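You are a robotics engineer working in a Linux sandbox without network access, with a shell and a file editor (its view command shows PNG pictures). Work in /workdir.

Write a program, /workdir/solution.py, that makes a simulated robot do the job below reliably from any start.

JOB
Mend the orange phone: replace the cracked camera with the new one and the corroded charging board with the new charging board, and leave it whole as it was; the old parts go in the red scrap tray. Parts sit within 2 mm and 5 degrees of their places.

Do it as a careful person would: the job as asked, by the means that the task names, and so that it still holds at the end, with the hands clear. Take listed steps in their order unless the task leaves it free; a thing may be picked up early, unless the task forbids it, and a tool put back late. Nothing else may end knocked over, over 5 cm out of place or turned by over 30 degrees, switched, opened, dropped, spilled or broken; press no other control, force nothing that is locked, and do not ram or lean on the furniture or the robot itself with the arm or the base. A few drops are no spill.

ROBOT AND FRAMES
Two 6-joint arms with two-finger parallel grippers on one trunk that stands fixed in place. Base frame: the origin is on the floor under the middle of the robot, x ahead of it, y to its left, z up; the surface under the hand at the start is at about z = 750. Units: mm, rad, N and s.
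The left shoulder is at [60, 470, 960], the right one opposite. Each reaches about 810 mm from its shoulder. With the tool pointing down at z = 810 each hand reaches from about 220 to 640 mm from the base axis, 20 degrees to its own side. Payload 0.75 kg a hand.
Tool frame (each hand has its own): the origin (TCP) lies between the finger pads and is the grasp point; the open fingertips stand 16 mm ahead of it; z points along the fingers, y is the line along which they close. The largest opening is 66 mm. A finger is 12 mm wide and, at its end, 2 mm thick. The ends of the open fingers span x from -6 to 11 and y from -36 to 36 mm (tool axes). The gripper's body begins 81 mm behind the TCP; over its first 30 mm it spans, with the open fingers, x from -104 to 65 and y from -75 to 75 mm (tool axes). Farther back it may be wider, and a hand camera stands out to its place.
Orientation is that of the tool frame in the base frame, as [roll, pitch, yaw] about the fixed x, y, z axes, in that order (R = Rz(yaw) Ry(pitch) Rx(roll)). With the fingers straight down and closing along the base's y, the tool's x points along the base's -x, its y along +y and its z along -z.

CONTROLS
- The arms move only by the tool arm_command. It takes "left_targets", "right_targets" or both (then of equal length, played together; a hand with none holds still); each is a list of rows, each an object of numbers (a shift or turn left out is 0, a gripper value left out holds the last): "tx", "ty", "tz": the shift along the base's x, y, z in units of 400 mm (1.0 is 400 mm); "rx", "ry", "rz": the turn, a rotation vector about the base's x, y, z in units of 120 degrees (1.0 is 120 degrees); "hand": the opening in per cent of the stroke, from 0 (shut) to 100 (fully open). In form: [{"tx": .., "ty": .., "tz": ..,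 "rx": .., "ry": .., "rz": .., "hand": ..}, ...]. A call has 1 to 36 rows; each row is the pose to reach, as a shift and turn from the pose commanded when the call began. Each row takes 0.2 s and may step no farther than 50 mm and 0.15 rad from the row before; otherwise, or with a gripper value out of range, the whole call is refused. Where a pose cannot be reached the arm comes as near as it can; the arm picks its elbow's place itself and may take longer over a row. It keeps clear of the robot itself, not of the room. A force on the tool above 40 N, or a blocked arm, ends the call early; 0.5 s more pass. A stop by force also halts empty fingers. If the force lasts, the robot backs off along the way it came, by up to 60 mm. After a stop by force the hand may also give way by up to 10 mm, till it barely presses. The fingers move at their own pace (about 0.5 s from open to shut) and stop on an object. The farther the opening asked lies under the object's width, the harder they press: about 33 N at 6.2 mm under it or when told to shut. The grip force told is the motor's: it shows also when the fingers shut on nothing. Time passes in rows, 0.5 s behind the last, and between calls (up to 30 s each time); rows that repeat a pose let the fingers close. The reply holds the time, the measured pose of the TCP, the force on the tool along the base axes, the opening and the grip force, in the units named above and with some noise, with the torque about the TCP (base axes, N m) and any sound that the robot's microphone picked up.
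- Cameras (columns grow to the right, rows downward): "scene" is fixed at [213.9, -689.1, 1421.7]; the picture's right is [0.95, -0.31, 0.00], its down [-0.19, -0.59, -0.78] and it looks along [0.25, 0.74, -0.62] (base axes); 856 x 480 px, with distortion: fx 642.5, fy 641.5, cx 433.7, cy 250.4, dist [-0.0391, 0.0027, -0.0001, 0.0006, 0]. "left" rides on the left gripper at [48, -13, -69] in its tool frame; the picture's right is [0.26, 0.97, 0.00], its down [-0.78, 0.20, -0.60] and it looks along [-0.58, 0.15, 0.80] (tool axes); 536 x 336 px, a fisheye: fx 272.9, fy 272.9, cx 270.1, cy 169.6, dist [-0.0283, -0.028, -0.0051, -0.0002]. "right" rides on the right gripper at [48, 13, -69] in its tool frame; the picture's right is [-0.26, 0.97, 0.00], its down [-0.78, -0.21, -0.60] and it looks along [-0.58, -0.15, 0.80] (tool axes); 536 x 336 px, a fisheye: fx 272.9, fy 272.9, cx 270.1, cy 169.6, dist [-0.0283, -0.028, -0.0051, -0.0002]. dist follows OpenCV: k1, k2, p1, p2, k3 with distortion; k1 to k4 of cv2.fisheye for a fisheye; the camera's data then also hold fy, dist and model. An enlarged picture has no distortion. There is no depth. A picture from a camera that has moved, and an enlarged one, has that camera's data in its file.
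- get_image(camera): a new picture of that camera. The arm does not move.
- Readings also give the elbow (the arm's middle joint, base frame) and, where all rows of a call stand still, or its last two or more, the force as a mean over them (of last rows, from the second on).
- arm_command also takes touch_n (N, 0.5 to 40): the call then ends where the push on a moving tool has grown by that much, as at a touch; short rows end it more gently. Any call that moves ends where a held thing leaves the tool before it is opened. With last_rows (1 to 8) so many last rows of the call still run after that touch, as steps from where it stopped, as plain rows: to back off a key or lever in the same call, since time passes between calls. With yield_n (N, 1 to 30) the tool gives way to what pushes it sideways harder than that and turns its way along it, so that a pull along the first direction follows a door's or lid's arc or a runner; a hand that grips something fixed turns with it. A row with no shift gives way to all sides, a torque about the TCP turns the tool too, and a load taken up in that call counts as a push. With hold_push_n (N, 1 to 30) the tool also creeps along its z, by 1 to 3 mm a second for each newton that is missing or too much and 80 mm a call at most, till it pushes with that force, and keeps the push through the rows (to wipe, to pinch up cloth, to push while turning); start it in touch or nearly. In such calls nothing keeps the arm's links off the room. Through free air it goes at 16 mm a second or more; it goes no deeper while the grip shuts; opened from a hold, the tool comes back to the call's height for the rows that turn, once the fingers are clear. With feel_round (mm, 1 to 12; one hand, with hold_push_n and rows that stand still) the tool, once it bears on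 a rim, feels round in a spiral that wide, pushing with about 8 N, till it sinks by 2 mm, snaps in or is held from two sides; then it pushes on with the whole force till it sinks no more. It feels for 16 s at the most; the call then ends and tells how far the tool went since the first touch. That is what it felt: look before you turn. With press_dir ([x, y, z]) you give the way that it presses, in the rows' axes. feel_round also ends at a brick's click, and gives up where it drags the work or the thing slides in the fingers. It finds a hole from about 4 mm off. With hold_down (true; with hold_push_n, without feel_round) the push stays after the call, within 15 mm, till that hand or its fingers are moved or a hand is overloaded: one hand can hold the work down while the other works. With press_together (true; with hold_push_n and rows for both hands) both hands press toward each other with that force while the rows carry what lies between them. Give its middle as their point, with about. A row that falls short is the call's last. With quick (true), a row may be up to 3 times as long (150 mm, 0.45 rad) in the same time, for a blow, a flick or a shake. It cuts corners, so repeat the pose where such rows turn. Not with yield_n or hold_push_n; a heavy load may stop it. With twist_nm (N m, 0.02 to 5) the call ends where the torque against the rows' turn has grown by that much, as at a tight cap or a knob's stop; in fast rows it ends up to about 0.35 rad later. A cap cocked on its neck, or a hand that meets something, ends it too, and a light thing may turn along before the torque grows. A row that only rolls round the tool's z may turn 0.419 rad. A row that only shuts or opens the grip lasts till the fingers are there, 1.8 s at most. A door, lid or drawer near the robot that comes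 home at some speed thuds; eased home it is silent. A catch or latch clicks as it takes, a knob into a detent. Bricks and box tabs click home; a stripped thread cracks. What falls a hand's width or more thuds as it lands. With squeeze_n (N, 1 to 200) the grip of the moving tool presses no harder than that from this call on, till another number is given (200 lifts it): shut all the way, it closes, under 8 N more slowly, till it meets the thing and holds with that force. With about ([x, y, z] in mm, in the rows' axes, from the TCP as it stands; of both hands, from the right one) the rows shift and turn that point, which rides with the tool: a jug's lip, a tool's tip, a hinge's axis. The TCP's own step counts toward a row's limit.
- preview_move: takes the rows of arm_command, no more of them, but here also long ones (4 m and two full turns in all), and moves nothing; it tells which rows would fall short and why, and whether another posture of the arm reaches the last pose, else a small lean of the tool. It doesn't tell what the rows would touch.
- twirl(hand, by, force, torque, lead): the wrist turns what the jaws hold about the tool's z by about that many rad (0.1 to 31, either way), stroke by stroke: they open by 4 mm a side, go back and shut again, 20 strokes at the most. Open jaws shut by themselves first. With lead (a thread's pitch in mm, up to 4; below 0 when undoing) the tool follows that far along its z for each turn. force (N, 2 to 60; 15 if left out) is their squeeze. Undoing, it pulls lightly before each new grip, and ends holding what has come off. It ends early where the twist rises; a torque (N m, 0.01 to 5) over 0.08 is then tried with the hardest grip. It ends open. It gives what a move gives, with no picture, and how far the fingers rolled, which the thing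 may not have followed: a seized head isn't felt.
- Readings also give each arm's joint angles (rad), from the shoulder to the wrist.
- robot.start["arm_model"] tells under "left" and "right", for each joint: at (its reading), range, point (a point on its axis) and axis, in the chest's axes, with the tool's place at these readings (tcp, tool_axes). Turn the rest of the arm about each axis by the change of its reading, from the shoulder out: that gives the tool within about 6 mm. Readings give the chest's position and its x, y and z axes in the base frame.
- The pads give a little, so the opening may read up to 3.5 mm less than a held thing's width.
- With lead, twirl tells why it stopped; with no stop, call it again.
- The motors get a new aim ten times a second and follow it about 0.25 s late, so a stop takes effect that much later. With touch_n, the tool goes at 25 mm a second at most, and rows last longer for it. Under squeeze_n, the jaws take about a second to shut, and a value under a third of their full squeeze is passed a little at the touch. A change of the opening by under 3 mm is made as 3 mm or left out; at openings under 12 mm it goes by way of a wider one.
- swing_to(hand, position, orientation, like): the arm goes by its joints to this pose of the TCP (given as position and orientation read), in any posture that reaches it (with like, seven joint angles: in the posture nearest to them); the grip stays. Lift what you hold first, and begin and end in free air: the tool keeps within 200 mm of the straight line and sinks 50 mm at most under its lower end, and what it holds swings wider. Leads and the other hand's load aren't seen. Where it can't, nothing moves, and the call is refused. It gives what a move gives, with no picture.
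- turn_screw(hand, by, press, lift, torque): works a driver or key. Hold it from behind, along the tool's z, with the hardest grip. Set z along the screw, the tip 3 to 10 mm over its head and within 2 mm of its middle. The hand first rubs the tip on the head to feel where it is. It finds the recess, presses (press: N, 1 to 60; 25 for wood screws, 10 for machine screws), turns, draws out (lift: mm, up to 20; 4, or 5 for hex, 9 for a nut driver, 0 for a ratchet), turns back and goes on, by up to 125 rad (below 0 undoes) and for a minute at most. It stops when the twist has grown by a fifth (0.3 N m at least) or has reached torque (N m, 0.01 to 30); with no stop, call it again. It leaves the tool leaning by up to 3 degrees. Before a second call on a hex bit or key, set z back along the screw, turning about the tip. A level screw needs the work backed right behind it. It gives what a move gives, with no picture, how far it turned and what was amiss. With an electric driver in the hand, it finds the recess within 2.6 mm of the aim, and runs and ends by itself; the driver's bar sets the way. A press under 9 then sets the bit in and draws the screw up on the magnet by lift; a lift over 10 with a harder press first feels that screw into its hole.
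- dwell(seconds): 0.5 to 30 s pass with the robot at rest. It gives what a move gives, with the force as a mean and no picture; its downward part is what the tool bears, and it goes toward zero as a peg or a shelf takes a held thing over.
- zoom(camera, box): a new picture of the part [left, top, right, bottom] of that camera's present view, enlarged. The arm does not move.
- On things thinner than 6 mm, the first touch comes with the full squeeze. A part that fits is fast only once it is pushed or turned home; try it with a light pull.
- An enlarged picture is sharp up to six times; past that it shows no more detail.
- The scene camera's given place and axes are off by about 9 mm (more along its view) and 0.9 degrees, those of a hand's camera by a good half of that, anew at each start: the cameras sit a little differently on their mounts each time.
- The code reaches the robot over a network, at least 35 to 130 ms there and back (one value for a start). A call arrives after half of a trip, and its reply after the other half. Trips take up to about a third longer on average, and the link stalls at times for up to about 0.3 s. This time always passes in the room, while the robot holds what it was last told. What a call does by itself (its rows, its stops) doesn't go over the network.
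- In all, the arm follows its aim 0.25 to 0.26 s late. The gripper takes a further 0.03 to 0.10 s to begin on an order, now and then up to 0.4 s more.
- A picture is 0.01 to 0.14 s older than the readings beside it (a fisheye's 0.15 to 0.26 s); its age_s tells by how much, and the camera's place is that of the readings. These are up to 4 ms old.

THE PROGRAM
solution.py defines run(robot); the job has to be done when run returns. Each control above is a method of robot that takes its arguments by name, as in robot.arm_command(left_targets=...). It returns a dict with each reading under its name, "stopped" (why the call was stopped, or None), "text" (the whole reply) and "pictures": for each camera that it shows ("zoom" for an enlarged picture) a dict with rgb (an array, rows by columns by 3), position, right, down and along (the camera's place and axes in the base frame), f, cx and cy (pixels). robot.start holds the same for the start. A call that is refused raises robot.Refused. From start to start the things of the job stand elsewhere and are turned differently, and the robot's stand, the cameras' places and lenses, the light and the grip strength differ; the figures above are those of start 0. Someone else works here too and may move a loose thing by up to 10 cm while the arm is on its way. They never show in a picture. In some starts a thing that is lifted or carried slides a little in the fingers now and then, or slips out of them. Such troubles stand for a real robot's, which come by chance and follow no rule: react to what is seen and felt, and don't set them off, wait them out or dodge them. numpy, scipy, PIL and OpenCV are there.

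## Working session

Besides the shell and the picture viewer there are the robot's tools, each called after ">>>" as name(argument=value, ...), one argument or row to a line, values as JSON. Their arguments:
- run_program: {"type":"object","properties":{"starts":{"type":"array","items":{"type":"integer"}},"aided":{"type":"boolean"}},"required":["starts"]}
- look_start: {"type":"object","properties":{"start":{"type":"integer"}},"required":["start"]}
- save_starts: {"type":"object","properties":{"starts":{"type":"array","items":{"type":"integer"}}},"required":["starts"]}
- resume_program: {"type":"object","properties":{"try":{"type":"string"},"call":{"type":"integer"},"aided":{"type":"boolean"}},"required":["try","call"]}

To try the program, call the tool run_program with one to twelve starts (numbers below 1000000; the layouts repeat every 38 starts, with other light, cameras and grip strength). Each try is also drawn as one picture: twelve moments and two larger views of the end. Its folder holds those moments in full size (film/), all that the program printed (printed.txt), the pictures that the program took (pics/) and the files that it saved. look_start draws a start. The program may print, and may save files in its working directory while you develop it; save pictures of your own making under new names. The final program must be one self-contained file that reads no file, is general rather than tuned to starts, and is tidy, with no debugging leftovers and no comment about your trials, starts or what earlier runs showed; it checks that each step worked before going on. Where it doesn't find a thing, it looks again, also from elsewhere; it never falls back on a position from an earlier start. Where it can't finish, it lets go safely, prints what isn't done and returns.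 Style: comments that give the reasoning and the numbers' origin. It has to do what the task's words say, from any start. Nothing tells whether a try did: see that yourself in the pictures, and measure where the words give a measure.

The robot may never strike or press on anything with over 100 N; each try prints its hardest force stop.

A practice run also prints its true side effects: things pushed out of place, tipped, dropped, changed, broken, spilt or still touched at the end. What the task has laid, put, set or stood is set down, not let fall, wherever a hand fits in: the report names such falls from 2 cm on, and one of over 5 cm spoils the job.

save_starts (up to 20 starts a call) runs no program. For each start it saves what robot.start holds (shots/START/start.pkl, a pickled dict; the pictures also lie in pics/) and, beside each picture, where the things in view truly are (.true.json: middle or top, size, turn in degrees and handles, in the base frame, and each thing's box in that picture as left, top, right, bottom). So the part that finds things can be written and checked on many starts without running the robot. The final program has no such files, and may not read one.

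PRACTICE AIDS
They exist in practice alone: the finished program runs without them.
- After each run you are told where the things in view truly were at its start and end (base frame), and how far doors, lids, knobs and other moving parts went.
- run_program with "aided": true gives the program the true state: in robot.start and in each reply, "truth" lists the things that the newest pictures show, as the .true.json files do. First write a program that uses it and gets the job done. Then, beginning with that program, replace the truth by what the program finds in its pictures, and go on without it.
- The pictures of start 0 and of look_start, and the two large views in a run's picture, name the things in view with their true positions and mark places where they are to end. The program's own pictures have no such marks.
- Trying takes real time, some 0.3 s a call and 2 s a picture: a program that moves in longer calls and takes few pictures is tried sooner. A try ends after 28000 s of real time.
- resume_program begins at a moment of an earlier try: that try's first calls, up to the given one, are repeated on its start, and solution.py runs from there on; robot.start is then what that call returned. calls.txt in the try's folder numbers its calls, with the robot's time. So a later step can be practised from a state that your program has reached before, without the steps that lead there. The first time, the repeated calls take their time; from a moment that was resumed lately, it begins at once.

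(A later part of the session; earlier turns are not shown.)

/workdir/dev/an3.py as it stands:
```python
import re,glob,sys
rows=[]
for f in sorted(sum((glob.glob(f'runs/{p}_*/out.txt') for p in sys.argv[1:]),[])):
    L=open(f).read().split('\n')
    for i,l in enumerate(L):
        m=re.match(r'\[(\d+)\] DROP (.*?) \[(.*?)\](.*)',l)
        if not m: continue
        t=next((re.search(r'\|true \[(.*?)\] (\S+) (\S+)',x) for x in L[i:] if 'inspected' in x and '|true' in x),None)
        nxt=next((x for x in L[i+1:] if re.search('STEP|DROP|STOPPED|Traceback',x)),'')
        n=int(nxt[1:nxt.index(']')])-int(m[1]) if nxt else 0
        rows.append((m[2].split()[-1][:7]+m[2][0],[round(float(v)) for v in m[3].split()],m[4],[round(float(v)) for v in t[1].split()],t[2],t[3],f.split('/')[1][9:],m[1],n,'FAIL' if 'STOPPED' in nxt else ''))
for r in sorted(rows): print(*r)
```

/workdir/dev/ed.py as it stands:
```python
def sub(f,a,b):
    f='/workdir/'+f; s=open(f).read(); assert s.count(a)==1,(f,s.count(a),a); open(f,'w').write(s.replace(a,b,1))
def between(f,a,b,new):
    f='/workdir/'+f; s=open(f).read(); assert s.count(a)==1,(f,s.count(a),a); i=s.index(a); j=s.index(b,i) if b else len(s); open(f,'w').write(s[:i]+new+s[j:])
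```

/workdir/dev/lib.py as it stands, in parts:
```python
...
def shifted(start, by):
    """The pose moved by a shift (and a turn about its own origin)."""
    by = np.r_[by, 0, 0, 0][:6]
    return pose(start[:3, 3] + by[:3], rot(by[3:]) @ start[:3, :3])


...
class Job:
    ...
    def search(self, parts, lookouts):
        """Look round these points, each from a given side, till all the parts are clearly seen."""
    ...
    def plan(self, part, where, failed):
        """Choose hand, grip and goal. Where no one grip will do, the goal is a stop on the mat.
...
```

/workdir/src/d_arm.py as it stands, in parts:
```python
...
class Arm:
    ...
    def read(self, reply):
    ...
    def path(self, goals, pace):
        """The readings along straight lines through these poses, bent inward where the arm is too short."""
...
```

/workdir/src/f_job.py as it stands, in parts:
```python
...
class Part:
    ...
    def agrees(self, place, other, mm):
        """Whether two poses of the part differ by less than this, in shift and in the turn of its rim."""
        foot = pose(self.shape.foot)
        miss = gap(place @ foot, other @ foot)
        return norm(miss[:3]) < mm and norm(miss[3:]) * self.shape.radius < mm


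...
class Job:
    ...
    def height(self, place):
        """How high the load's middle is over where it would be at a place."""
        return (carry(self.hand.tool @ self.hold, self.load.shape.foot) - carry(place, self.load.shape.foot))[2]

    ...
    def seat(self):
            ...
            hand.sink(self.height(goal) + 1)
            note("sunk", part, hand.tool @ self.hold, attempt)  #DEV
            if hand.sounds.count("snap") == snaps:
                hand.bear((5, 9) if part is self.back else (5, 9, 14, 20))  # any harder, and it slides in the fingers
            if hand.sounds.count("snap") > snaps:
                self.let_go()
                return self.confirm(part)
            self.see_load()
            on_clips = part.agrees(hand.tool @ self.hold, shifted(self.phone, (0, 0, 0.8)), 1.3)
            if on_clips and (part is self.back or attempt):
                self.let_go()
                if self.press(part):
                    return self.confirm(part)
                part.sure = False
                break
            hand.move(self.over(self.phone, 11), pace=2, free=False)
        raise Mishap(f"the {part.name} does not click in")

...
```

```bash
cd /workdir && n=$(grep "MISHAP" runs/033_start152/out.txt | head -1 | sed 's/\].*//; s/\[//'); awk -F'[][]' -v a=$((n-85)) -v b=$((n+55)) '$2>=a && $2<=b' runs/033_start152/out.txt | grep -v "located\|spot \|settle" | cut -c1-190; echo; n=$(grep "MISHAP" runs/033_start156/out.txt | head -1 | sed 's/\].*//; s/\[//'); awk -F'[][]' -v a=$((n-8)) -v b=$((n+75)) '$2>=a && $2<=b' runs/033_start156/out.txt | grep -v "located\|spot \|settle" | cut -c1-190
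```

```text
[291] laid 0.1663125239547938
[295] see corroded charging board [ 80.98 140.43   3.99] yaw -44.7 tilt 0.1 |true [ 81. 141.   4.] -45 0 0.92
[295] ==== STEP 5 new charging board in the phone real 749
[295] PLAN in the phone right grip [-48.   0.] 0 lean 0 new charging board [-21.85  -0.    32.8 ] yaw -0.0 tilt 0.0 off [-0. -0. -0.]  1.7
[304] see new charging board [-110.07  144.62   11.03] yaw -0.0 tilt 0.0 |true [-111.  145.   11.] 0 0 0.91
[307] see new charging board [-110.12  144.62   11.05] yaw -0.0 tilt 0.1 |true [-111.  145.   11.] 0 0 0.93
[309]    down [-0.83 -1.28 -0.8 ] [-0.56  0.4  -0.04]
[311] gripped 18.9 [ 0.   -0.71 -0.19]
[313] load new charging board [-110.35  143.53   11.21] yaw 0.0 tilt 0.1 |true [-111.  144.   11.] 0 0 0.93 [-0.33 -0.03  0.21 -0.    0.02  0.15]
[317] load new charging board [-111.05  142.43   23.07] yaw 0.0 tilt 0.2 |true [-111.  143.   23.] 0 0 0.96 [ 0.01 -0.02 -0.06  0.09 -0.02 -0.  ]
[320] load new charging board [-22.56   1.21  42.38] yaw 0.1 tilt 0.7 off [-0.71  1.21  9.58] |true [-22.   1.  42.] 0 0 0.58 [-0.03 -0.01  0.23 -0.04 -0.62  0.03]
[323] load new charging board [-21.98   0.43  38.57] yaw 0.1 tilt 0.3 off [-0.13  0.43  5.77] |true [-22.   0.  38.] 0 1 0.50 [ 0.09  0.02 -0.29  0.14  0.13  0.01]
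[335] sunk new charging board [-22.88  -0.42  33.84] yaw -0.2 tilt 0.4 off [-1.03 -0.42  1.04] |true [-22.   0.  38.] 0 1 0.00
[336] bear 5 [ 0.26  0.11 -0.2 ] [-1.  -0.9  5.5]
[337] bear 9 [ 0.36  0.15 -0.26] [-3.2 -3.7 10.3]
[338] bear 14 [ 0.39  0.08 -0.32] [ 2.   1.9 16.2]
[339] bear 20 [ 0.39  0.03 -0.36] [ 0.  -1.5 21.2]
[342] load new charging board [-22.36   0.04  33.69] yaw 0.1 tilt 0.2 off [-0.51  0.04  0.89] |true [-22.   0.  33.] 0 1 0.83 [ 0.03  0.04  0.26 -0.1   0.04  0.03]
[345] load new charging board [-20.34   2.1   46.35] yaw -0.2 tilt 0.7 off [ 1.51  2.1  13.55] |true [-20.   2.  46.] 0 1 0.63 [ 0.08 -0.07 -0.38  0.15  0.4  -0.04]
[350] load new charging board [-22.37  -0.76  39.91] yaw 0.0 tilt 0.2 off [-0.52 -0.76  7.11] |true [-22.  -1.  40.] 0 0 0.51 [-0.01 -0.04  0.02  0.1   0.09 -0.01]
[354] sunk new charging board [-22.9   -0.85  33.35] yaw 0.0 tilt 0.3 off [-1.05 -0.85  0.55] |true [-22.  -1.  40.] 0 0 1.00
[355] bear 5 [ 0.26  0.11 -0.2 ] [5.4 3.9 6.7]
[356] bear 9 [ 0.22 -0.02 -0.24] [-0.7 -1.2 10.3]
[357] bear 14 [ 0.21  0.06 -0.27] [ 6.   5.  16.6]
[358] bear 20 [ 0.21 -0.05 -0.37] [-2.9 -2.2 19.7]
[361] load new charging board [-22.34  -0.21  33.37] yaw 0.1 tilt 0.3 off [-0.49 -0.21  0.57] |true [-22.   0.  33.] 0 1 0.82 [-0.05 -0.02  0.25 -0.16  0.49  0.04]
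[369] bear 9 [ 0.2  -0.06 -0.16] [-0.9 -0.5 11.5]
[370] bear 15 [ 0.15 -0.11 -0.22] [-1.6 -2.3 16.1]
[371] bear 22 [ 0.13 -0.2  -0.31] [-0.4  0.2 22.4]
[374] MISHAP the new charging board does not click in
[383] inspected new charging board [-21.84   0.42  34.31] yaw 0.3 tilt 0.5 off [0.01 0.42 1.51] |true [-22.   0.  34.] 0 0 0.86
[383] PLAN in the phone right grip [-48.   0.] 0 lean 0 new charging board [-21.85  -0.    32.8 ] yaw -0.0 tilt 0.0 off [-0. -0. -0.]  1.7
[386] see new charging board [-21.86   0.45  34.26] yaw 0.3 tilt 0.5 off [-0.01  0.45  1.46] |true [-22.   0.  34.] 0 0 0.72
[389] see new charging board [-21.66   0.48  34.24] yaw 0.4 tilt 0.5 off [0.19 0.48 1.44] |true [-22.   0.  34.] 0 0 0.62
[393]    down [0.17 0.1  1.08] [ 0.12 -0.21 -0.04]
[397] gripped 18.9 [-0.65 -0.55 -0.12]
[399] load new charging board [-22.36   0.25  34.2 ] yaw 0.4 tilt 0.7 off [-0.51  0.25  1.4 ] |true [-22.   0.  35.] 0 0 0.69 [-0.05  0.02  0.26 -0.09  0.11  0.08]
[403] load new charging board [-22.04  -0.06  46.8 ] yaw 0.4 tilt 0.5 off [-0.19 -0.06 14.  ] |true [-22.   0.  47.] 0 0 0.62 [ 0.15 -0.07 -0.21  0.21 -0.32 -0.03]
[406] load new charging board [-23.32  -2.99  41.81] yaw -0.1 tilt 0.5 off [-1.47 -2.99  9.01] |true [-23.  -3.  42.] 0 1 0.53 [-0.01 -0.03 -0.04  0.14  0.06 -0.  ]
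[409] load new charging board [-21.18   0.51  39.57] yaw -0.1 tilt 0.3 off [0.67 0.51 6.77] |true [-21.   0.  40.] 0 0 0.49 [ 0.09  0.05 -0.25  0.23  0.09 -0.01]
[413] sunk new charging board [-21.33   0.4   33.5 ] yaw -0.0 tilt 0.2 off [0.52 0.4  0.7 ] |true [-21.   0.  40.] 0 0 0.00
[414] bear 5 [-0.  -0.1 -0.1] [-1.3  0.1  7.2]
[415]    TEXT ['heard: snap']
[415] bear 9 [-0.42 -0.3  -1.2 ] [ 2.7  2.5 11.3]
[419] see new charging board [-21.95  -0.03  32.8 ] yaw 0.0 tilt 0.0 off [-0.1  -0.03 -0.  ] |true [-22.   0.  33.] 0 0 0.91
[419] ==== STEP 4 mainboard cover in the phone real 995
[419] PLAN in the phone right grip [46.  0.] 0 lean 6 mainboard cover [46.  -0.  33.1] yaw -0.0 tilt 0.0 off [-0. -0. -0.]  1.7
[423] see mainboard cover [  31.69 -164.69   -0.08] yaw 89.8 tilt 0.2 |true [  32. -165.    0.] 90 0 0.98
[426] see mainboard cover [  31.69 -164.74   -0.18] yaw 89.8 tilt 0.2 |true [  32. -165.    0.] 90 0 0.98

[63] gripped 62.7 [0.01 0.1  0.21]
[65] load phone back [ 0.3  -0.12 32.41] yaw 0.2 tilt 0.2 off [ 0.3  -0.12 -0.69] |true [ 0.  0. 33.] 0 0 0.84 [ 0.32  0.01  0.04  0.21 -0.02  0.22]
[66]    TEXT ['heard: pop']
[69] load phone back [-0.87 -0.57 44.09] yaw 0.1 tilt 0.1 off [-0.87 -0.57 10.99] |true [-1. -1. 45.] 0 0 0.89 [-0.02  0.01 -0.07  0.06 -0.06 -0.01]
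[70]    TEXT ['stopped in row 7 (right hand): the held thing left the tool; the commanded pose is now the measured one']
[70] MISHAP stopped in row 7 (right hand): the held thing left the tool; the commanded pose is now the measured one
[80] inspected phone back [  1.5  -51.23  19.08] yaw -0.2 tilt 37.7 |true [  1. -53.   0.] 0 38 0.84
[80] PLAN aside right grip [0. 0.] 0 lean 0 phone back [   0.31 -105.     -0.  ] yaw -0.0 tilt 0.0  14.6
[84] see phone back [  1.49 -50.85  19.16] yaw -0.3 tilt 37.8 |true [  1. -53.   0.] 0 38 0.92
[87] see phone back [  1.46 -50.75  18.98] yaw -0.4 tilt 37.8 |true [  1. -53.   0.] 0 38 0.93
[89]    down [-0.54 -3.24  1.67] [-0.41  0.37  0.28]
[91] gripped 62.2 [-0.3   0.01 -0.  ]
[93] load phone back [  0.92 -54.13  23.88] yaw -0.4 tilt 28.0 |true [  1. -56.  10.] 0 28 0.95 [-0.18 -0.32  5.87 -9.85 -0.36 -0.29]
[97] load phone back [ -0.05 -54.18  35.93] yaw -0.4 tilt 27.7 |true [  0. -57.  22.] 0 28 0.92 [ 0.04 -0.06 -0.03 -0.14 -0.02 -0.04]
[101] load phone back [   2.22 -104.62   25.25] yaw 0.1 tilt 0.4 |true [   2. -105.   26.] 0 0 0.96 [-0.07 -0.06 -0.3   0.01 -0.24  0.06]
[109] laid 9.32816788829216
[111] MISHAP the phone back has come to rest on something
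[120] inspected phone back [  -0.59 -102.14   -0.84] yaw -0.2 tilt 0.5 |true [  -1. -102.    0.] 0 0 0.99
[120] ==== STEP 11 battery aside real 424
[120] PLAN aside right grip [-5.  0.] 0 lean 0 battery [-119.73  -90.35   -0.  ] yaw -0.0 tilt 0.0  1.6
[123] see battery [-4.96  0.08 33.47] yaw -0.0 tilt 0.1 off [ 0.04  0.08 -0.03] |true [-5.  0. 34.] 0 0 0.98
[126] see battery [-4.94  0.08 33.44] yaw -0.0 tilt 0.1 off [ 0.06  0.08 -0.06] |true [-5.  0. 34.] 0 0 0.96
[130]    down [-0.48  0.29 -1.67] [-0.16  0.31  0.08]
[135] gripped 52.9 [ 0.1  -1.   -0.11]
[137] load battery [-4.54  0.05 33.09] yaw -0.1 tilt 0.3 off [ 0.46  0.05 -0.41] |true [-5.  0. 34.] 0 0 0.94 [ 0.27  0.04 -0.17  0.03 -0.39 -0.08]
[138]    TEXT ['heard: pop']
[141] load battery [-3.72  0.79 44.85] yaw -0.1 tilt 0.5 off [ 1.28  0.79 11.35] |true [-4.  1. 46.] 0 0 0.93 [ 0.09  0.   -0.21 -0.08 -0.    0.01]
[144] load battery [-119.46  -89.88   23.56] yaw -0.2 tilt 0.4 |true [-120.  -90.   24.] 0 0 0.94 [-0.02 -0.    0.05  0.02 -0.05 -0.02]
```

```bash
cd /workdir && cat > /tmp/c.py <<'E'
import glob,re,sys,collections
import numpy as np
np.set_printoptions(precision=2,suppress=True,linewidth=200)
for runs in (('019','032'),('033',)):
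    T=collections.defaultdict(list); DN=collections.defaultdict(list)
    for f in sorted(sum((glob.glob(f'/workdir/runs/{r}*/out.txt') for r in runs),[])):
        L=open(f).read().splitlines(); plan=''; settle=''
        for i,l in enumerate(L):
            if 'PLAN' in l: plan=re.search(r'(right|left) grip \[.*?\] (\S+) lean (\d+) (\D+) \[',l).groups()
            if ' settle ' in l: settle=l.split('settle')[1]
            m=re.search(r'  down \[(.*?)\]',l)
            if m: DN[plan[0]].append(np.array(m.group(1).split(),float))
            m=re.search(r'sunk (\D+) \[.*yaw (\S+) tilt (\S+) off \[(.*?)\].* (\S+)$',l)
            if m and m.group(5)=='0.00':
                s=re.match(r' (\d+) \[(.*?)\]',settle)
                T[m.group(1),plan[0]].append(np.r_[np.array(m.group(4).split(),float),np.array(s.group(2).split(),float),int(s.group(1)),int(plan[2])])
    print(runs)
    for k,v in sorted(T.items()): v=np.array(v); print('%-22s %-6s'%k,len(v),'sunk',v[:,:3].mean(0),v[:,:3].std(0),'settle miss',v[:,3:6].mean(0),v[:,3:6].std(0),'n',v[:,6].mean().round(1),'lean',v[:,7].mean().round())
    for k,v in DN.items(): print('down',k,len(v),np.mean(v,0),np.std(v,0))
E
python3 /tmp/c.py
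```

```text
('019', '032')
battery                right  21 sunk [0.35 0.15 0.67] [0.38 0.38 0.29] settle miss [-0.04  0.05  0.35] [0.24 0.19 0.51] n 4.5 lean 0.0
mainboard cover        right  21 sunk [0.01 0.25 1.07] [0.36 0.33 0.25] settle miss [ 0.11 -0.04  0.19] [0.14 0.19 0.6 ] n 4.0 lean 3.0
new camera             right  26 sunk [0.27 0.18 1.  ] [0.45 0.4  0.3 ] settle miss [-0.01  0.06  0.25] [0.34 0.32 0.72] n 6.2 lean 12.0
new charging board     right  21 sunk [0.01 0.13 0.58] [0.43 0.32 0.53] settle miss [0.16 0.07 0.16] [0.34 0.29 0.5 ] n 4.8 lean 2.0
phone back             right  21 sunk [0.29 0.12 0.5 ] [0.37 0.25 0.28] settle miss [-0.07 -0.01  0.29] [0.32 0.23 0.71] n 4.6 lean 0.0
speaker housing        right  21 sunk [-0.12  0.09  1.11] [0.25 0.3  0.18] settle miss [0.22 0.09 0.32] [0.25 0.19 0.35] n 5.0 lean 0.0
down right 328 [-0.22 -0.17  0.28] [0.81 0.69 1.23]
down left 30 [0.24 0.17 1.01] [0.78 0.96 1.39]
('033',)
battery                right  12 sunk [0.47 0.24 0.52] [0.35 0.31 0.23] settle miss [0.06 0.04 0.41] [0.22 0.2  0.4 ] n 4.8 lean 0.0
mainboard cover        right  12 sunk [0.15 0.24 1.18] [0.33 0.29 0.25] settle miss [ 0.1  -0.04 -0.05] [0.18 0.19 0.72] n 4.6 lean 5.0
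new camera             right  13 sunk [0.28 0.21 0.72] [0.27 0.37 0.52] settle miss [-0.07 -0.09  0.06] [0.12 0.19 0.61] n 3.2 lean 11.0
new charging board     right  13 sunk [0.11 0.02 0.76] [0.51 0.29 0.48] settle miss [0.02 0.02 0.18] [0.15 0.24 0.52] n 3.7 lean 2.0
phone back             right  12 sunk [0.37 0.1  0.53] [0.32 0.2  0.41] settle miss [-0.12 -0.08  0.09] [0.27 0.35 0.59] n 6.1 lean 1.0
speaker housing        right  12 sunk [ 0.03 -0.13  1.24] [0.5  0.29 0.11] settle miss [0.21 0.28 0.43] [0.41 0.3  0.24] n 5.4 lean 0.0
down right 162 [-0.39 -0.23  0.17] [0.79 0.72 1.01]
down left 11 [-0.05  0.02  0.33] [0.44 0.81 0.79]
```

```bash
cd /workdir && python3 - <<'E'
import sys; sys.path.insert(0,'dev')
from ed import *
f='src/f_job.py'
sub(f,'''            on_clips = part.agrees(hand.tool @ self.hold, shifted(self.phone, (0, 0, 0.8)), 1.3)
            if on_clips and (part is self.back or attempt):
''','''            # The fingers are better used on its top: the back takes a harder push than they pass on
            # by its sides, and a part that is held too deep stays up because the fingertips land first.
            rest = shifted(self.phone, (0, 0, np.clip(self.height(self.phone), 0.8, 0.8 + min(attempt, 2))))
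            if (part is self.back or attempt) and part.agrees(hand.tool @ self.hold, rest, 1.3):
''')
E
python3 dev/an3.py 030 | cut -c1-170; cat dev/drops.py
```

```text
backp [-1, -91, 26]  yaw 0 [-1, -91, 0] 0 0 87 547 30 
backp [-1, -79, 33]  yaw 0 [-1, -79, 0] 1 7 77 602 30 
backp [0, -69, 45]  yaw 0 [2, -67, 0] 6 31 78 78 44 
backp [0, -69, 46]  yaw -0 [-5, -73, 0] 0 9 81 68 12 FAIL
backp [0, -67, 46]  yaw 0 [0, -59, 0] 0 32 80 73 42 
backp [0, -54, 47]  yaw -0 [-1, -48, 0] 0 38 76 77 43 
backp [0, -52, 47]  yaw -0 [4, -49, 0] 2 38 77 632 266 FAIL
backp [0, -38, 47]  yaw -0 [-1, -48, 0] 0 38 87 577 0 
backp [0, -11, 47]  yaw 0 [-1, -12, 31] 0 6 92 677 0 
backp [1, -86, 35]  yaw -0 [1, -86, 0] 0 0 79 70 12 
backp [1, -55, 42]  yaw -1 [1, -48, 0] 1 38 76 120 40 
backp [2, -71, 44]  yaw 0 [1, -77, 0] 3 7 89 81 40 
batteryb [-105, -112, 26]  yaw -51 [-106, -113, 0] -52 0 92 129 14 
batteryb [-89, -80, 31]  yaw 43 [-89, -79, 0] 43 8 80 163 46 
batteryb [-23, -73, 42]  yaw 0 [-23, -74, 6] 0 2 92 100 29 
batteryb [-6, -63, 47]  yaw -0 [-19, -67, 6] 11 2 88 485 79 
batteryb [-6, -57, 47]  yaw 0 [-13, -66, 6] 9 2 87 93 43 
batteryb [-3, -47, 47]  yaw 0 [-5, -54, -1] 0 44 80 131 32 
boardc [-67, 82, 34]  yaw 22 [-65, 84, 0] 22 0 87 307 38 
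boardc [-59, 70, 32]  yaw 0 [-60, 70, 0] 0 10 78 297 42 
boardc [-44, 66, 38]  yaw -0 [-45, 66, 0] 2 12 89 634 55 
boardc [-24, 45, 45]  yaw 0 [-24, 56, 0] -4 15 76 491 52 
boardc [18, 99, 40]  yaw 12 [12, 93, -1] 2 39 87 275 32 
boardc [18, 106, 30]  yaw -24 [9, 125, -1] 16 36 78 339 38 
boardc [29, 98, 38]  yaw 15 [28, 98, 20] 15 0 77 281 39 
boardc [32, 112, 38]  yaw 16 [32, 112, 20] 16 0 80 428 46 
boardc [57, 136, 31]  yaw -43 [57, 137, 4] -42 0 89 689 17 
boardn [-26, 69, 42]  yaw 0 [-27, 68, 0] -1 12 79 751 50 
boardn [-26, 70, 43]  yaw 0 [-26, 73, 0] 0 10 89 727 44 
boardn [-22, 42, 44]  yaw 0 [-20, 50, 0] 0 44 78 400 94 
boardn [-22, 61, 41]  yaw -0 [-23, 55, 0] -2 17 77 338 88 
camerac [-49, 87, 25]  yaw 0 [-48, 87, 0] 0 0 79 186 44 
camerac [37, 139, 31]  yaw -22 [-11, 130, 0] 15 180 79 230 325 
cameran [-87, 86, 25]  yaw -1 [-88, 86, 0] -1 0 79 615 55 
cameran [51, 58, 42]  yaw 0 [51, 59, 0] 0 0 80 363 47 
coverm [-15, -131, 23]  yaw 59 [-15, -132, 6] 59 0 92 460 60 
coverm [30, 63, 41]  yaw -0 [30, 66, 0] 0 11 80 251 67 
coverm [37, -113, 24]  yaw 47 [37, -113, 6] 47 0 76 353 44 
coverm [37, -104, 24]  yaw 38 [38, -104, 6] 38 0 76 322 31 
coverm [40, -86, 25]  yaw 23 [41, -86, 6] 23 0 76 291 31 
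coverm [43, -77, 41]  yaw 12 [44, -75, 6] 14 2 76 261 30 
coverm [45, -38, 43]  yaw -0 [52, -50, 0] -9 36 87 399 51 
coverm [46, -59, 45]  yaw -0 [45, -59, 6] -1 3 79 818 145 FAIL
coverm [46, -43, 45]  yaw -0 [59, -48, 0] 5 36 89 198 39 
coverm [46, -32, 44]  yaw -0 [52, -51, 0] 5 39 92 220 44 
coverm [47, -39, 44]  yaw -4 [53, -50, 0] 8 38 89 286 35 
coverm [47, 36, 46]  yaw -0 [44, 61, 0] 5 12 80 541 58 
coverm [50, -45, 42]  yaw 14 [58, -46, 0] -10 37 89 237 49 
coverm [52, -50, 39]  yaw 8 [57, -49, 0] 15 37 89 321 43 
housings [-140, 45, 23]  yaw -1 [-141, 46, 0] -1 0 80 650 56 
housings [-52, -68, 46]  yaw 1 [-52, -70, 6] -2 2 88 123 37 
housings [-52, -46, 44]  yaw -0 [-53, -50, 0] 1 39 78 592 33 
housings [-51, -64, 46]  yaw 0 [-52, -65, 6] 3 2 76 204 39 
housings [-51, -57, 43]  yaw 0 [-55, -61, 6] -2 2 92 567 44 
housings [-51, -57, 44]  yaw -0 [-50, -52, 6] -1 31 88 419 46 
housings [-51, -52, 43]  yaw -0 [-48, -50, 0] -7 39 78 661 253 
housings [-51, -51, 44]  yaw -0 [-53, -49, 0] -3 40 78 560 32 
housings [-51, -43, 46]  yaw 0 [-53, -49, 0] 8 38 77 125 44 
housings [-51, -37, 45]  yaw 0 [-52, -52, 0] -3 38 78 625 36 
housings [-48, -66, 47]  yaw 1 [-46, -66, 6] 7 2 92 159 39 
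housings [-10, -117, 29]  yaw -47 [-10, -116, 6] -47 0 92 538 29 


# ---- experiment: let go of loads at random moments, mostly over edges, to practise the recovery
import os
_rng = np.random.default_rng()
_follow = Arm.follow; _travel = Job.travel; ARMED = [False]; DROPS = [0]; LIMIT[0] = 1300
def _jtravel(s, goal, opening=None):
    ARMED[0] = s.load is not None and DROPS[0] < 8 and _rng.random() < {BOARD: 0.6, BACK: 0.5, CAMERA: 0.15}.get(s.load.shape, 0.4)
    try: _travel(s, goal, opening)
    finally: ARMED[0] = False
def _afollow(s, path, opening=None, free=True, least=IDLE):
    if ARMED[0] and len(path) > 3:
        ARMED[0] = False; job = JOB[0]; part = job.load
        relief = Relief(job.scene(part), part.middle); opts = []
        for k in range(2, len(path)):
            for u in (0.25, 0.5, 0.75, 1):
                q = path[k - 1] + u * (path[k] - path[k - 1]); place = s.truly(q)[0] @ job.hold
                under = relief(carry(place, part.shape.sole)); mid = carry(place, part.shape.foot)
                w = norm(s.truly(path[k])[0][:2, 3] - s.truly(path[k - 1])[0][:2, 3]) * (1 if np.ptp(under) > 7 and relief(mid) < 30 else 0.1)
                if part.shape is CAMERA and (abs(mid - job.phone[:3, 3])[:2] < (92, 58)).all(): w = 0
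                opts.append((w, k, q))
        w = np.array([o[0] for o in opts])
        if w.sum() > 0:
            _, k, q = opts[_rng.choice(len(w), p=w / w.sum())]; DROPS[0] += 1
            _follow(s, path[:k] + [q], opening, free, least)
            job.scene(); say('DROP', job.load.name, job.load.middle - job.phone[:3, 3], 'yaw %.0f' % (yaw_of(job.load.place) / DEG))
            s.fingers(min(STROKE, s.opening + 6)); s.fingers(0)
            raise Mishap('dropped on purpose')
    _follow(s, path, opening, free, least)
Job.travel = _jtravel; Arm.follow = _afollow
```

```bash
cd /workdir && cp -r src /tmp/src_bak8 && cat dev/build.py && python3 dev/build.py final && wc -l solution.py && awk 'length>120' solution.py | wc -l && grep -n -i "#DEV\|note(\|open(\|import \|trial\|start [0-9]\|earlier\|run [0-9]\|truth" solution.py; python3 - <<'E'
import ast,re
src=open('/workdir/solution.py').read(); t=ast.parse(src)
names=set()
for n in ast.walk(t):
    if isinstance(n,(ast.FunctionDef,ast.ClassDef)): names.add(n.name)
    if isinstance(n,ast.Name) and isinstance(n.ctx,ast.Store): names.add(n.id)
    if isinstance(n,ast.Attribute) and isinstance(n.ctx,ast.Store): names.add(n.attr)
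    if isinstance(n,ast.arg): names.add(n.arg)
print([n for n in names if len(re.findall(r'\b'+n+r'\b',src))<2])
E
```

```text
"""build.py final | build.py dev [checkpoint.pkl] | build.py EXPERIMENT.py [checkpoint.pkl]"""
import sys,glob,re,base64,zlib
src=''.join(open(f).read() for f in sorted(glob.glob('/workdir/src/*.py')))
if sys.argv[1]=='final':
    out='\n'.join(l for l in src.split('\n') if not l.endswith('#DEV')); out=re.sub(r'\n{4,}','\n\n\n',out)
else:
    out=src.replace('def run(robot):','def main(robot):')+open('/workdir/dev/harness.py').read()+(open(sys.argv[1]).read() if sys.argv[1]!='dev' else '')
    if len(sys.argv)>2:
        out+='\nSTATE=%r\nCALLS[0]=%s\n'%(base64.b64encode(zlib.compress(open(sys.argv[2],'rb').read())),re.search(r'ck_(\d+)',sys.argv[2]).group(1))
open('/workdir/solution.py','w').write(out); open('/workdir/dev/lib.py','w').write(src)
compile(out,'solution.py','exec')
1768 solution.py
0
17:import copy
19:import cv2
20:import numpy as np
21:from scipy.optimize import least_squares
22:from scipy.spatial import ConvexHull
23:from scipy.spatial.transform import Rotation
['__call__', '__len__', 'run']
```

```bash
cd /workdir && python3 dev/build.py dev
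```

```text
(no output)
```

>>> run_program(
  starts=[159,160,161,162,166,167,168,169,170,171],
  aided=true,
)

```text
start 159: the program ran to its end; ended at 709 s after 471 calls; force stops 0; side effects: none; picture: runs/034_start159/film.png
truly, at the start (base frame, mm): phone chassis middle [450.0, -94.0, 782.0], turned -90.0 degrees; new camera middle [401.0, 51.0, 764.0], turned -90.0 degrees; new charging board middle [339.0, 51.0, 763.0], turned -90.0 degrees; phone back middle [450.0, -94.0, 786.0], turned -90.0 degrees; red scrap tray top [490.0, 45.0, 754.0], turned 161.0 degrees; scrap tray middle [490.0, 45.0, 760.0], turned 161.0 degrees; cleaning caddy middle [450.0, 247.0, 761.0], turned -90.0 degrees; battery cell middle [325.0, -355.0, 763.0], turned -90.0 degrees; battery cell middle [325.0, -389.0, 763.0], turned -90.0 degrees; battery cell middle [325.0, -423.0, 763.0], turned -90.0 degrees; contact plate middle [440.0, -400.0, 762.0], turned -90.0 degrees; battery cell middle [325.0, -457.0, 763.0], turned -90.0 degrees; battery cell middle [325.0, -491.0, 763.0], turned -90.0 degrees
truly, at the end (base frame, mm): phone chassis middle [450.0, -94.0, 782.0], turned -90.0 degrees; new camera middle [501.0, -77.0, 786.0], turned -90.0 degrees; new charging board middle [428.0, -94.0, 785.0], turned -90.0 degrees; phone back middle [450.0, -94.0, 786.0], turned -90.0 degrees; cracked camera middle [459.0, 10.0, 757.0], turned -30.0 degrees; corroded charging board middle [499.0, 46.0, 756.0], turned -45.0 degrees; red scrap tray top [490.0, 45.0, 754.0], turned 161.0 degrees; battery cell middle [325.0, -355.0, 763.0], turned -90.0 degrees; battery cell middle [325.0, -389.0, 763.0], turned -90.0 degrees; battery cell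 middle [325.0, -423.0, 763.0], turned -90.0 degrees; battery cell middle [325.0, -457.0, 763.0], turned -90.0 degrees; contact plate middle [440.0, -400.0, 762.0], turned -90.0 degrees; cleaning caddy middle [450.0, 247.0, 761.0], turned -90.0 degrees; battery cell middle [325.0, -491.0, 763.0], turned -90.0 degrees; battery cell middle [325.0, -525.0, 763.0], turned -90.0 degrees; cell spacer middle [545.0, -400.0, 760.0], turned -90.0 degrees
The phone is mended.

start 160: the program ran to its end; ended at 842 s after 540 calls; force stops 0; side effects: none; picture: runs/034_start160/film.png
truly, at the start (base frame, mm): phone chassis middle [450.0, -94.0, 782.0], turned -90.0 degrees; new camera middle [401.0, 51.0, 764.0], turned -90.0 degrees; new charging board middle [339.0, 51.0, 763.0], turned -90.0 degrees; phone back middle [450.0, -94.0, 786.0], turned -90.0 degrees; cracked camera middle [501.0, -77.0, 786.0], turned -90.0 degrees; red scrap tray top [520.0, 51.0, 754.0], turned -90.0 degrees; scrap tray middle [520.0, 51.0, 760.0], turned -90.0 degrees; cleaning caddy middle [450.0, 247.0, 761.0], turned -90.0 degrees; battery cell middle [325.0, -355.0, 763.0], turned -90.0 degrees; battery cell middle [325.0, -389.0, 763.0], turned -90.0 degrees; battery cell middle [325.0, -423.0, 763.0], turned -90.0 degrees; contact plate middle [440.0, -400.0, 762.0], turned -90.0 degrees; battery cell middle [325.0, -457.0, 763.0], turned -90.0 degrees; leaflet middle [740.0, -10.0, 883.0], turned -91.0 degrees
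truly, at the end (base frame, mm): phone chassis middle [450.0, -94.0, 782.0], turned -90.0 degrees; new camera middle [501.0, -77.0, 786.0], turned -90.0 degrees; new charging board middle [428.0, -94.0, 785.0], turned -90.0 degrees; phone back middle [450.0, -94.0, 786.0], turned -90.0 degrees; cracked camera middle [486.0, 27.0, 757.0], turned -30.0 degrees; corroded charging board middle [521.0, 57.0, 756.0], turned -105.0 degrees; red scrap tray top [520.0, 51.0, 754.0], turned -90.0 degrees; battery cell middle [325.0, -355.0, 763.0], turned -90.0 degrees; battery cell middle [325.0, -389.0, 763.0], turned -90.0 degrees; battery cell middle [325.0, -423.0, 763.0], turned -90.0 degrees; battery cell middle [325.0, -457.0, 763.0], turned -90.0 degrees; contact plate middle [440.0, -400.0, 762.0], turned -90.0 degrees; cleaning caddy middle [450.0, 247.0, 761.0], turned -90.0 degrees; battery cell middle [325.0, -491.0, 763.0], turned -90.0 degrees; battery cell middle [325.0, -525.0, 763.0], turned -90.0 degrees; cell spacer middle [545.0, -400.0, 760.0], turned -90.0 degrees
The phone is mended.

start 161: the program ran to its end; ended at 821 s after 528 calls; force stops 0; side effects: none; picture: runs/034_start161/film.png
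truly, at the start (base frame, mm): phone chassis middle [450.0, -94.0, 782.0], turned -90.0 degrees; new camera middle [401.0, 51.0, 764.0], turned -90.0 degrees; new charging board middle [339.0, 51.0, 763.0], turned -90.0 degrees; phone back middle [450.0, -94.0, 786.0], turned -90.0 degrees; red scrap tray top [520.0, 51.0, 754.0], turned -90.0 degrees; battery cell middle [325.0, -355.0, 763.0], turned -90.0 degrees; battery cell middle [325.0, -389.0, 763.0], turned -90.0 degrees; cleaning caddy middle [450.0, 247.0, 761.0], turned -90.0 degrees; battery cell middle [325.0, -423.0, 763.0], turned -90.0 degrees; scrap tray middle [520.0, 51.0, 760.0], turned -90.0 degrees; contact plate middle [440.0, -400.0, 762.0], turned -90.0 degrees; battery cell middle [325.0, -457.0, 763.0], turned -90.0 degrees
truly, at the end (base frame, mm): phone chassis middle [450.0, -94.0, 782.0], turned -90.0 degrees; new camera middle [501.0, -77.0, 786.0], turned -88.0 degrees; new charging board middle [428.0, -94.0, 785.0], turned -90.0 degrees; phone back middle [450.0, -94.0, 786.0], turned -90.0 degrees; cracked camera middle [491.0, 32.0, 757.0], turned -45.0 degrees; corroded charging board middle [532.0, 44.0, 756.0], turned -135.0 degrees; red scrap tray top [520.0, 51.0, 754.0], turned -90.0 degrees; battery cell middle [325.0, -355.0, 763.0], turned -90.0 degrees; battery cell middle [325.0, -389.0, 763.0], turned -90.0 degrees; battery cell middle [325.0, -423.0, 763.0], turned -90.0 degrees; battery cell middle [325.0, -457.0, 763.0], turned -90.0 degrees; cleaning caddy middle [450.0, 247.0, 761.0], turned -90.0 degrees; contact plate middle [440.0, -400.0, 762.0], turned -90.0 degrees; battery cell middle [325.0, -491.0, 763.0], turned -90.0 degrees; battery cell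 middle [325.0, -525.0, 763.0], turned -90.0 degrees; polishing cloth middle [437.0, 539.0, 769.0], its own corners [[398.0, 539.0, 751.0], [456.0, 463.0, 751.0], [380.0, 564.0, 776.0], [455.0, 659.0, 751.0]], 23% lying open
The phone is mended.

start 162: the program ran to its end; ended at 877 s after 556 calls; force stops 0; side effects: none; picture: runs/034_start162/film.png
truly, at the start (base frame, mm): phone chassis middle [450.0, -94.0, 782.0], turned -90.0 degrees; new camera middle [401.0, 51.0, 764.0], turned -90.0 degrees; new charging board middle [339.0, 51.0, 763.0], turned -90.0 degrees; phone back middle [450.0, -94.0, 786.0], turned -90.0 degrees; cracked camera middle [501.0, -77.0, 786.0], turned -90.0 degrees; red scrap tray top [520.0, 51.0, 754.0], turned -90.0 degrees; scrap tray middle [520.0, 51.0, 760.0], turned -90.0 degrees; cleaning caddy middle [450.0, 247.0, 761.0], turned -90.0 degrees; battery cell middle [325.0, -355.0, 763.0], turned -90.0 degrees; battery cell middle [325.0, -389.0, 763.0], turned -90.0 degrees; battery cell middle [325.0, -423.0, 763.0], turned -90.0 degrees; contact plate middle [440.0, -400.0, 762.0], turned -90.0 degrees; battery cell middle [325.0, -457.0, 763.0], turned -90.0 degrees
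truly, at the end (base frame, mm): phone chassis middle [450.0, -94.0, 782.0], turned -90.0 degrees; new camera middle [501.0, -77.0, 786.0], turned -90.0 degrees; new charging board middle [428.0, -94.0, 785.0], turned -90.0 degrees; phone back middle [450.0, -94.0, 786.0], turned -90.0 degrees; cracked camera middle [484.0, 27.0, 757.0], turned -29.0 degrees; corroded charging board middle [515.0, 52.0, 756.0], turned -120.0 degrees; red scrap tray top [520.0, 51.0, 754.0], turned -90.0 degrees; battery cell middle [325.0, -355.0, 763.0], turned -90.0 degrees; battery cell middle [325.0, -389.0, 763.0], turned -90.0 degrees; battery cell middle [325.0, -423.0, 763.0], turned -90.0 degrees; battery cell middle [325.0, -457.0, 763.0], turned -90.0 degrees; contact plate middle [440.0, -400.0, 762.0], turned -90.0 degrees; cleaning caddy middle [450.0, 247.0, 761.0], turned -90.0 degrees; battery cell middle [325.0, -491.0, 763.0], turned -90.0 degrees; battery cell middle [325.0, -525.0, 763.0], turned -90.0 degrees; cell spacer middle [545.0, -400.0, 760.0], turned -90.0 degrees
Trying again: stopped in row 3 (left hand): the held thing left the tool; the commanded pose is now the measured one
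Trying again: the fingers have missed the corroded charging board
The phone is mended.

start 166: the program ran to its end; ended at 885 s after 556 calls; force stops 0; side effects: none; picture: runs/034_start166/film.png
truly, at the start (base frame, mm): phone chassis middle [450.0, -94.0, 782.0], turned -90.0 degrees; new camera middle [401.0, 51.0, 764.0], turned -90.0 degrees; new charging board middle [339.0, 51.0, 763.0], turned -90.0 degrees; phone back middle [450.0, -94.0, 786.0], turned -90.0 degrees; cracked camera middle [501.0, -77.0, 786.0], turned -90.0 degrees; red scrap tray top [520.0, 51.0, 754.0], turned -90.0 degrees; scrap tray middle [520.0, 51.0, 760.0], turned -90.0 degrees; cleaning caddy middle [450.0, 247.0, 761.0], turned -90.0 degrees; battery cell middle [325.0, -355.0, 763.0], turned -90.0 degrees; battery cell middle [325.0, -389.0, 763.0], turned -90.0 degrees; leaflet middle [713.0, -88.0, 883.0], turned -90.0 degrees; battery cell middle [325.0, -423.0, 763.0], turned -90.0 degrees
truly, at the end (base frame, mm): phone chassis middle [450.0, -94.0, 782.0], turned -90.0 degrees; new camera middle [501.0, -77.0, 786.0], turned -90.0 degrees; new charging board middle [428.0, -94.0, 785.0], turned -90.0 degrees; phone back middle [450.0, -94.0, 786.0], turned -90.0 degrees; cracked camera middle [490.0, 31.0, 757.0], turned -45.0 degrees; corroded charging board middle [513.0, 48.0, 756.0], turned -135.0 degrees; red scrap tray top [520.0, 51.0, 754.0], turned -90.0 degrees; battery cell middle [325.0, -355.0, 763.0], turned -90.0 degrees; battery cell middle [325.0, -389.0, 763.0], turned -90.0 degrees; battery cell middle [325.0, -423.0, 763.0], turned -90.0 degrees; battery cell middle [325.0, -457.0, 763.0], turned -90.0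 degrees; contact plate middle [440.0, -400.0, 762.0], turned -90.0 degrees; cleaning caddy middle [450.0, 247.0, 761.0], turned -90.0 degrees; battery cell middle [325.0, -491.0, 763.0], turned -90.0 degrees; battery cell middle [325.0, -525.0, 763.0], turned -90.0 degrees; polishing cloth middle [437.0, 539.0, 769.0], its own corners [[398.0, 539.0, 751.0], [456.0, 463.0, 751.0], [380.0, 564.0, 776.0], [455.0, 659.0, 751.0]], 23% lying open
The phone is mended.

start 167: the program ran to its end; ended at 807 s after 533 calls; force stops 0; side effects: none; picture: runs/034_start167/film.png
truly, at the start (base frame, mm): phone chassis middle [450.0, -94.0, 782.0], turned -90.0 degrees; new camera middle [401.0, 51.0, 764.0], turned -90.0 degrees; new charging board middle [339.0, 51.0, 763.0], turned -90.0 degrees; phone back middle [450.0, -94.0, 786.0], turned -90.0 degrees; red scrap tray top [520.0, 51.0, 754.0], turned -90.0 degrees; battery cell middle [325.0, -355.0, 763.0], turned -90.0 degrees; battery cell middle [325.0, -389.0, 763.0], turned -90.0 degrees; battery cell middle [325.0, -423.0, 763.0], turned -90.0 degrees; contact plate middle [440.0, -400.0, 762.0], turned -90.0 degrees; cleaning caddy middle [450.0, 247.0, 761.0], turned -90.0 degrees; scrap tray middle [520.0, 51.0, 760.0], turned -90.0 degrees; battery cell middle [325.0, -457.0, 763.0], turned -90.0 degrees; battery cell middle [325.0, -491.0, 763.0], turned -90.0 degrees; cell spacer middle [545.0, -400.0, 760.0], turned -90.0 degrees
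truly, at the end (base frame, mm): phone chassis middle [450.0, -94.0, 782.0], turned -90.0 degrees; new camera middle [501.0, -77.0, 786.0], turned -89.0 degrees; new charging board middle [428.0, -94.0, 785.0], turned -90.0 degrees; phone back middle [450.0, -94.0, 786.0], turned -90.0 degrees; cracked camera middle [490.0, 31.0, 757.0], turned -45.0 degrees; corroded charging board middle [530.0, 46.0, 756.0], turned -135.0 degrees; red scrap tray top [520.0, 51.0, 754.0], turned -90.0 degrees; battery cell middle [325.0, -355.0, 763.0], turned -90.0 degrees; battery cell middle [325.0, -389.0, 763.0], turned -90.0 degrees; battery cell middle [325.0, -423.0, 763.0], turned -90.0 degrees; battery cell middle [325.0, -457.0, 763.0], turned -90.0 degrees; contact plate middle [440.0, -400.0, 762.0], turned -90.0 degrees; cleaning caddy middle [450.0, 247.0, 761.0], turned -90.0 degrees; battery cell middle [325.0, -491.0, 763.0], turned -90.0 degrees; battery cell middle [325.0, -525.0, 763.0], turned -90.0 degrees; cell spacer middle [545.0, -400.0, 760.0], turned -90.0 degrees
The phone is mended.

start 168: the program ran to its end; ended at 812 s after 527 calls; force stops 0; side effects: none; picture: runs/034_start168/film.png
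truly, at the start (base frame, mm): phone chassis middle [450.0, -94.0, 782.0], turned -90.0 degrees; new camera middle [401.0, 51.0, 764.0], turned -90.0 degrees; new charging board middle [339.0, 51.0, 763.0], turned -90.0 degrees; phone back middle [450.0, -94.0, 786.0], turned -90.0 degrees; cracked camera middle [501.0, -77.0, 786.0], turned -90.0 degrees; red scrap tray top [520.0, 51.0, 754.0], turned -90.0 degrees; contact plate middle [440.0, -400.0, 762.0], turned -90.0 degrees; battery cell middle [325.0, -355.0, 763.0], turned -90.0 degrees; battery cell middle [325.0, -389.0, 763.0], turned -90.0 degrees; cell spacer middle [545.0, -400.0, 760.0], turned -90.0 degrees; battery cell middle [325.0, -423.0, 763.0], turned -90.0 degrees; battery cell middle [325.0, -457.0, 763.0], turned -90.0 degrees; scrap tray middle [520.0, 51.0, 760.0], turned -90.0 degrees; battery cell middle [325.0, -491.0, 763.0], turned -90.0 degrees; battery cell middle [325.0, -525.0, 763.0], turned -90.0 degrees; cleaning caddy middle [450.0, 247.0, 761.0], turned -90.0 degrees
truly, at the end (base frame, mm): phone chassis middle [450.0, -94.0, 782.0], turned -90.0 degrees; new camera middle [501.0, -77.0, 786.0], turned -90.0 degrees; new charging board middle [428.0, -94.0, 785.0], turned -90.0 degrees; phone back middle [450.0, -94.0, 786.0], turned -90.0 degrees; cracked camera middle [490.0, 31.0, 757.0], turned -45.0 degrees; corroded charging board middle [530.0, 47.0, 756.0], turned -135.0 degrees; red scrap tray top [520.0, 51.0, 754.0], turned -90.0 degrees; battery cell middle [325.0, -355.0, 763.0], turned -90.0 degrees; battery cell middle [325.0, -389.0, 763.0], turned -90.0 degrees; battery cell middle [325.0, -423.0, 763.0], turned -90.0 degrees; battery cell middle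 [325.0, -457.0, 763.0], turned -90.0 degrees; contact plate middle [440.0, -400.0, 762.0], turned -90.0 degrees; cleaning caddy middle [450.0, 247.0, 761.0], turned -90.0 degrees; battery cell middle [325.0, -491.0, 763.0], turned -90.0 degrees; battery cell middle [325.0, -525.0, 763.0], turned -90.0 degrees; cell spacer middle [545.0, -400.0, 760.0], turned -90.0 degrees
The phone is mended.

start 169: the program ran to its end; ended at 806 s after 523 calls; force stops 0; side effects: none; picture: runs/034_start169/film.png
truly, at the start (base frame, mm): phone chassis middle [450.0, -94.0, 782.0], turned -90.0 degrees; new camera middle [401.0, 51.0, 764.0], turned -90.0 degrees; new charging board middle [339.0, 51.0, 763.0], turned -90.0 degrees; phone back middle [450.0, -94.0, 786.0], turned -90.0 degrees; red scrap tray top [483.0, 50.0, 754.0], turned 10.0 degrees; scrap tray middle [483.0, 50.0, 760.0], turned 10.0 degrees; cleaning caddy middle [450.0, 247.0, 761.0], turned -90.0 degrees; battery cell middle [325.0, -355.0, 763.0], turned -90.0 degrees; battery cell middle [325.0, -389.0, 763.0], turned -90.0 degrees; contact plate middle [440.0, -400.0, 762.0], turned -90.0 degrees; battery cell middle [325.0, -423.0, 763.0], turned -90.0 degrees; battery cell middle [325.0, -457.0, 763.0], turned -90.0 degrees; cell spacer middle [545.0, -400.0, 760.0], turned -90.0 degrees; battery cell middle [325.0, -491.0, 763.0], turned -90.0 degrees; battery cell middle [325.0, -525.0, 763.0], turned -90.0 degrees
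truly, at the end (base frame, mm): phone chassis middle [450.0, -94.0, 782.0], turned -90.0 degrees; new camera middle [501.0, -77.0, 786.0], turned -90.0 degrees; new charging board middle [428.0, -94.0, 785.0], turned -90.0 degrees; phone back middle [450.0, -94.0, 786.0], turned -90.0 degrees; cracked camera middle [464.0, 17.0, 757.0], turned -45.0 degrees; corroded charging board middle [487.0, 56.0, 756.0], turned -120.0 degrees; red scrap tray top [483.0, 50.0, 754.0], turned 10.0 degrees; battery cell middle [325.0, -355.0, 763.0], turned -90.0 degrees; battery cell middle [325.0, -389.0, 763.0], turned -90.0 degrees; battery cell middle [325.0, -423.0, 763.0], turned -90.0 degrees; battery cell middle [325.0, -457.0, 763.0], turned -90.0 degrees; contact plate middle [440.0, -400.0, 762.0], turned -90.0 degrees; cleaning caddy middle [450.0, 247.0, 761.0], turned -90.0 degrees; battery cell middle [325.0, -491.0, 763.0], turned -90.0 degrees; battery cell middle [325.0, -525.0, 763.0], turned -90.0 degrees; cell spacer middle [545.0, -400.0, 760.0], turned -90.0 degrees
The phone is mended.

start 170: the program ran to its end; ended at 765 s after 494 calls; force stops 0; side effects: none; picture: runs/034_start170/film.png
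truly, at the start (base frame, mm): phone chassis middle [450.0, -94.0, 782.0], turned -90.0 degrees; new camera middle [401.0, 51.0, 764.0], turned -90.0 degrees; new charging board middle [339.0, 51.0, 763.0], turned -90.0 degrees; phone back middle [450.0, -94.0, 786.0], turned -90.0 degrees; cracked camera middle [501.0, -77.0, 786.0], turned -90.0 degrees; red scrap tray top [501.0, 53.0, 754.0], turned -66.0 degrees; scrap tray middle [501.0, 53.0, 760.0], turned -66.0 degrees; cleaning caddy middle [450.0, 247.0, 761.0], turned -90.0 degrees; battery cell middle [325.0, -355.0, 763.0], turned -90.0 degrees; contact plate middle [440.0, -400.0, 762.0], turned -90.0 degrees; battery cell middle [325.0, -389.0, 763.0], turned -90.0 degrees; cell spacer middle [545.0, -400.0, 760.0], turned -90.0 degrees; battery cell middle [325.0, -423.0, 763.0], turned -90.0 degrees; battery cell middle [325.0, -457.0, 763.0], turned -90.0 degrees; battery cell middle [325.0, -491.0, 763.0], turned -90.0 degrees; battery cell middle [325.0, -525.0, 763.0], turned -90.0 degrees
truly, at the end (base frame, mm): phone chassis middle [450.0, -94.0, 782.0], turned -90.0 degrees; new camera middle [501.0, -77.0, 786.0], turned -90.0 degrees; new charging board middle [428.0, -94.0, 785.0], turned -90.0 degrees; phone back middle [450.0, -94.0, 786.0], turned -90.0 degrees; cracked camera middle [470.0, 17.0, 757.0], turned -60.0 degrees; corroded charging board middle [505.0, 58.0, 756.0], turned -45.0 degrees; red scrap tray top [501.0, 53.0, 754.0], turned -66.0 degrees; battery cell middle [325.0, -355.0, 763.0], turned -90.0 degrees; battery cell middle [325.0, -389.0, 763.0], turned -90.0 degrees; battery cell middle [325.0, -423.0, 763.0], turned -90.0 degrees; battery cell middle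 [325.0, -457.0, 763.0], turned -90.0 degrees; contact plate middle [440.0, -400.0, 762.0], turned -90.0 degrees; cleaning caddy middle [450.0, 247.0, 761.0], turned -90.0 degrees; battery cell middle [325.0, -491.0, 763.0], turned -90.0 degrees; battery cell middle [325.0, -525.0, 763.0], turned -90.0 degrees; cell spacer middle [545.0, -400.0, 760.0], turned -90.0 degrees
Trying again: stopped in row 22 (right hand): the held thing left the tool; the commanded pose is now the measured one
Trying again: stopped in row 6 (right hand): the held thing left the tool; the commanded pose is now the measured one
The phone is mended.

start 171: the program ran to its end; ended at 737 s after 478 calls; force stops 0; side effects: none; picture: runs/034_start171/film.png
truly, at the start (base frame, mm): phone chassis middle [450.0, -94.0, 782.0], turned -90.0 degrees; new camera middle [401.0, 51.0, 764.0], turned -90.0 degrees; new charging board middle [336.0, 50.0, 763.0], turned -89.0 degrees; phone back middle [450.0, -94.0, 786.0], turned -90.0 degrees; red scrap tray top [498.0, 35.0, 754.0], turned -165.0 degrees; scrap tray middle [498.0, 35.0, 760.0], turned -165.0 degrees; cleaning caddy middle [450.0, 247.0, 761.0], turned -90.0 degrees; battery cell middle [325.0, -355.0, 763.0], turned -90.0 degrees; battery cell middle [325.0, -389.0, 763.0], turned -90.0 degrees; battery cell middle [325.0, -423.0, 763.0], turned -90.0 degrees; contact plate middle [440.0, -400.0, 762.0], turned -90.0 degrees; battery cell middle [325.0, -457.0, 763.0], turned -90.0 degrees
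truly, at the end (base frame, mm): phone chassis middle [450.0, -94.0, 782.0], turned -90.0 degrees; new camera middle [501.0, -77.0, 786.0], turned -91.0 degrees; new charging board middle [428.0, -94.0, 785.0], turned -90.0 degrees; phone back middle [450.0, -94.0, 786.0], turned -90.0 degrees; cracked camera middle [479.0, -5.0, 757.0], turned -60.0 degrees; corroded charging board middle [504.0, 42.0, 756.0], turned -30.0 degrees; red scrap tray top [498.0, 35.0, 754.0], turned -165.0 degrees; battery cell middle [325.0, -355.0, 763.0], turned -90.0 degrees; battery cell middle [325.0, -389.0, 763.0], turned -90.0 degrees; battery cell middle [325.0, -423.0, 763.0], turned -90.0 degrees; battery cell middle [325.0, -457.0, 763.0], turned -90.0 degrees; contact plate middle [440.0, -400.0, 762.0], turned -90.0 degrees; cleaning caddy middle [450.0, 247.0, 761.0], turned -90.0 degrees; battery cell middle [325.0, -491.0, 763.0], turned -90.0 degrees; battery cell middle [325.0, -525.0, 763.0], turned -90.0 degrees; cell spacer middle [545.0, -400.0, 760.0], turned -90.0 degrees
The phone is mended.
```

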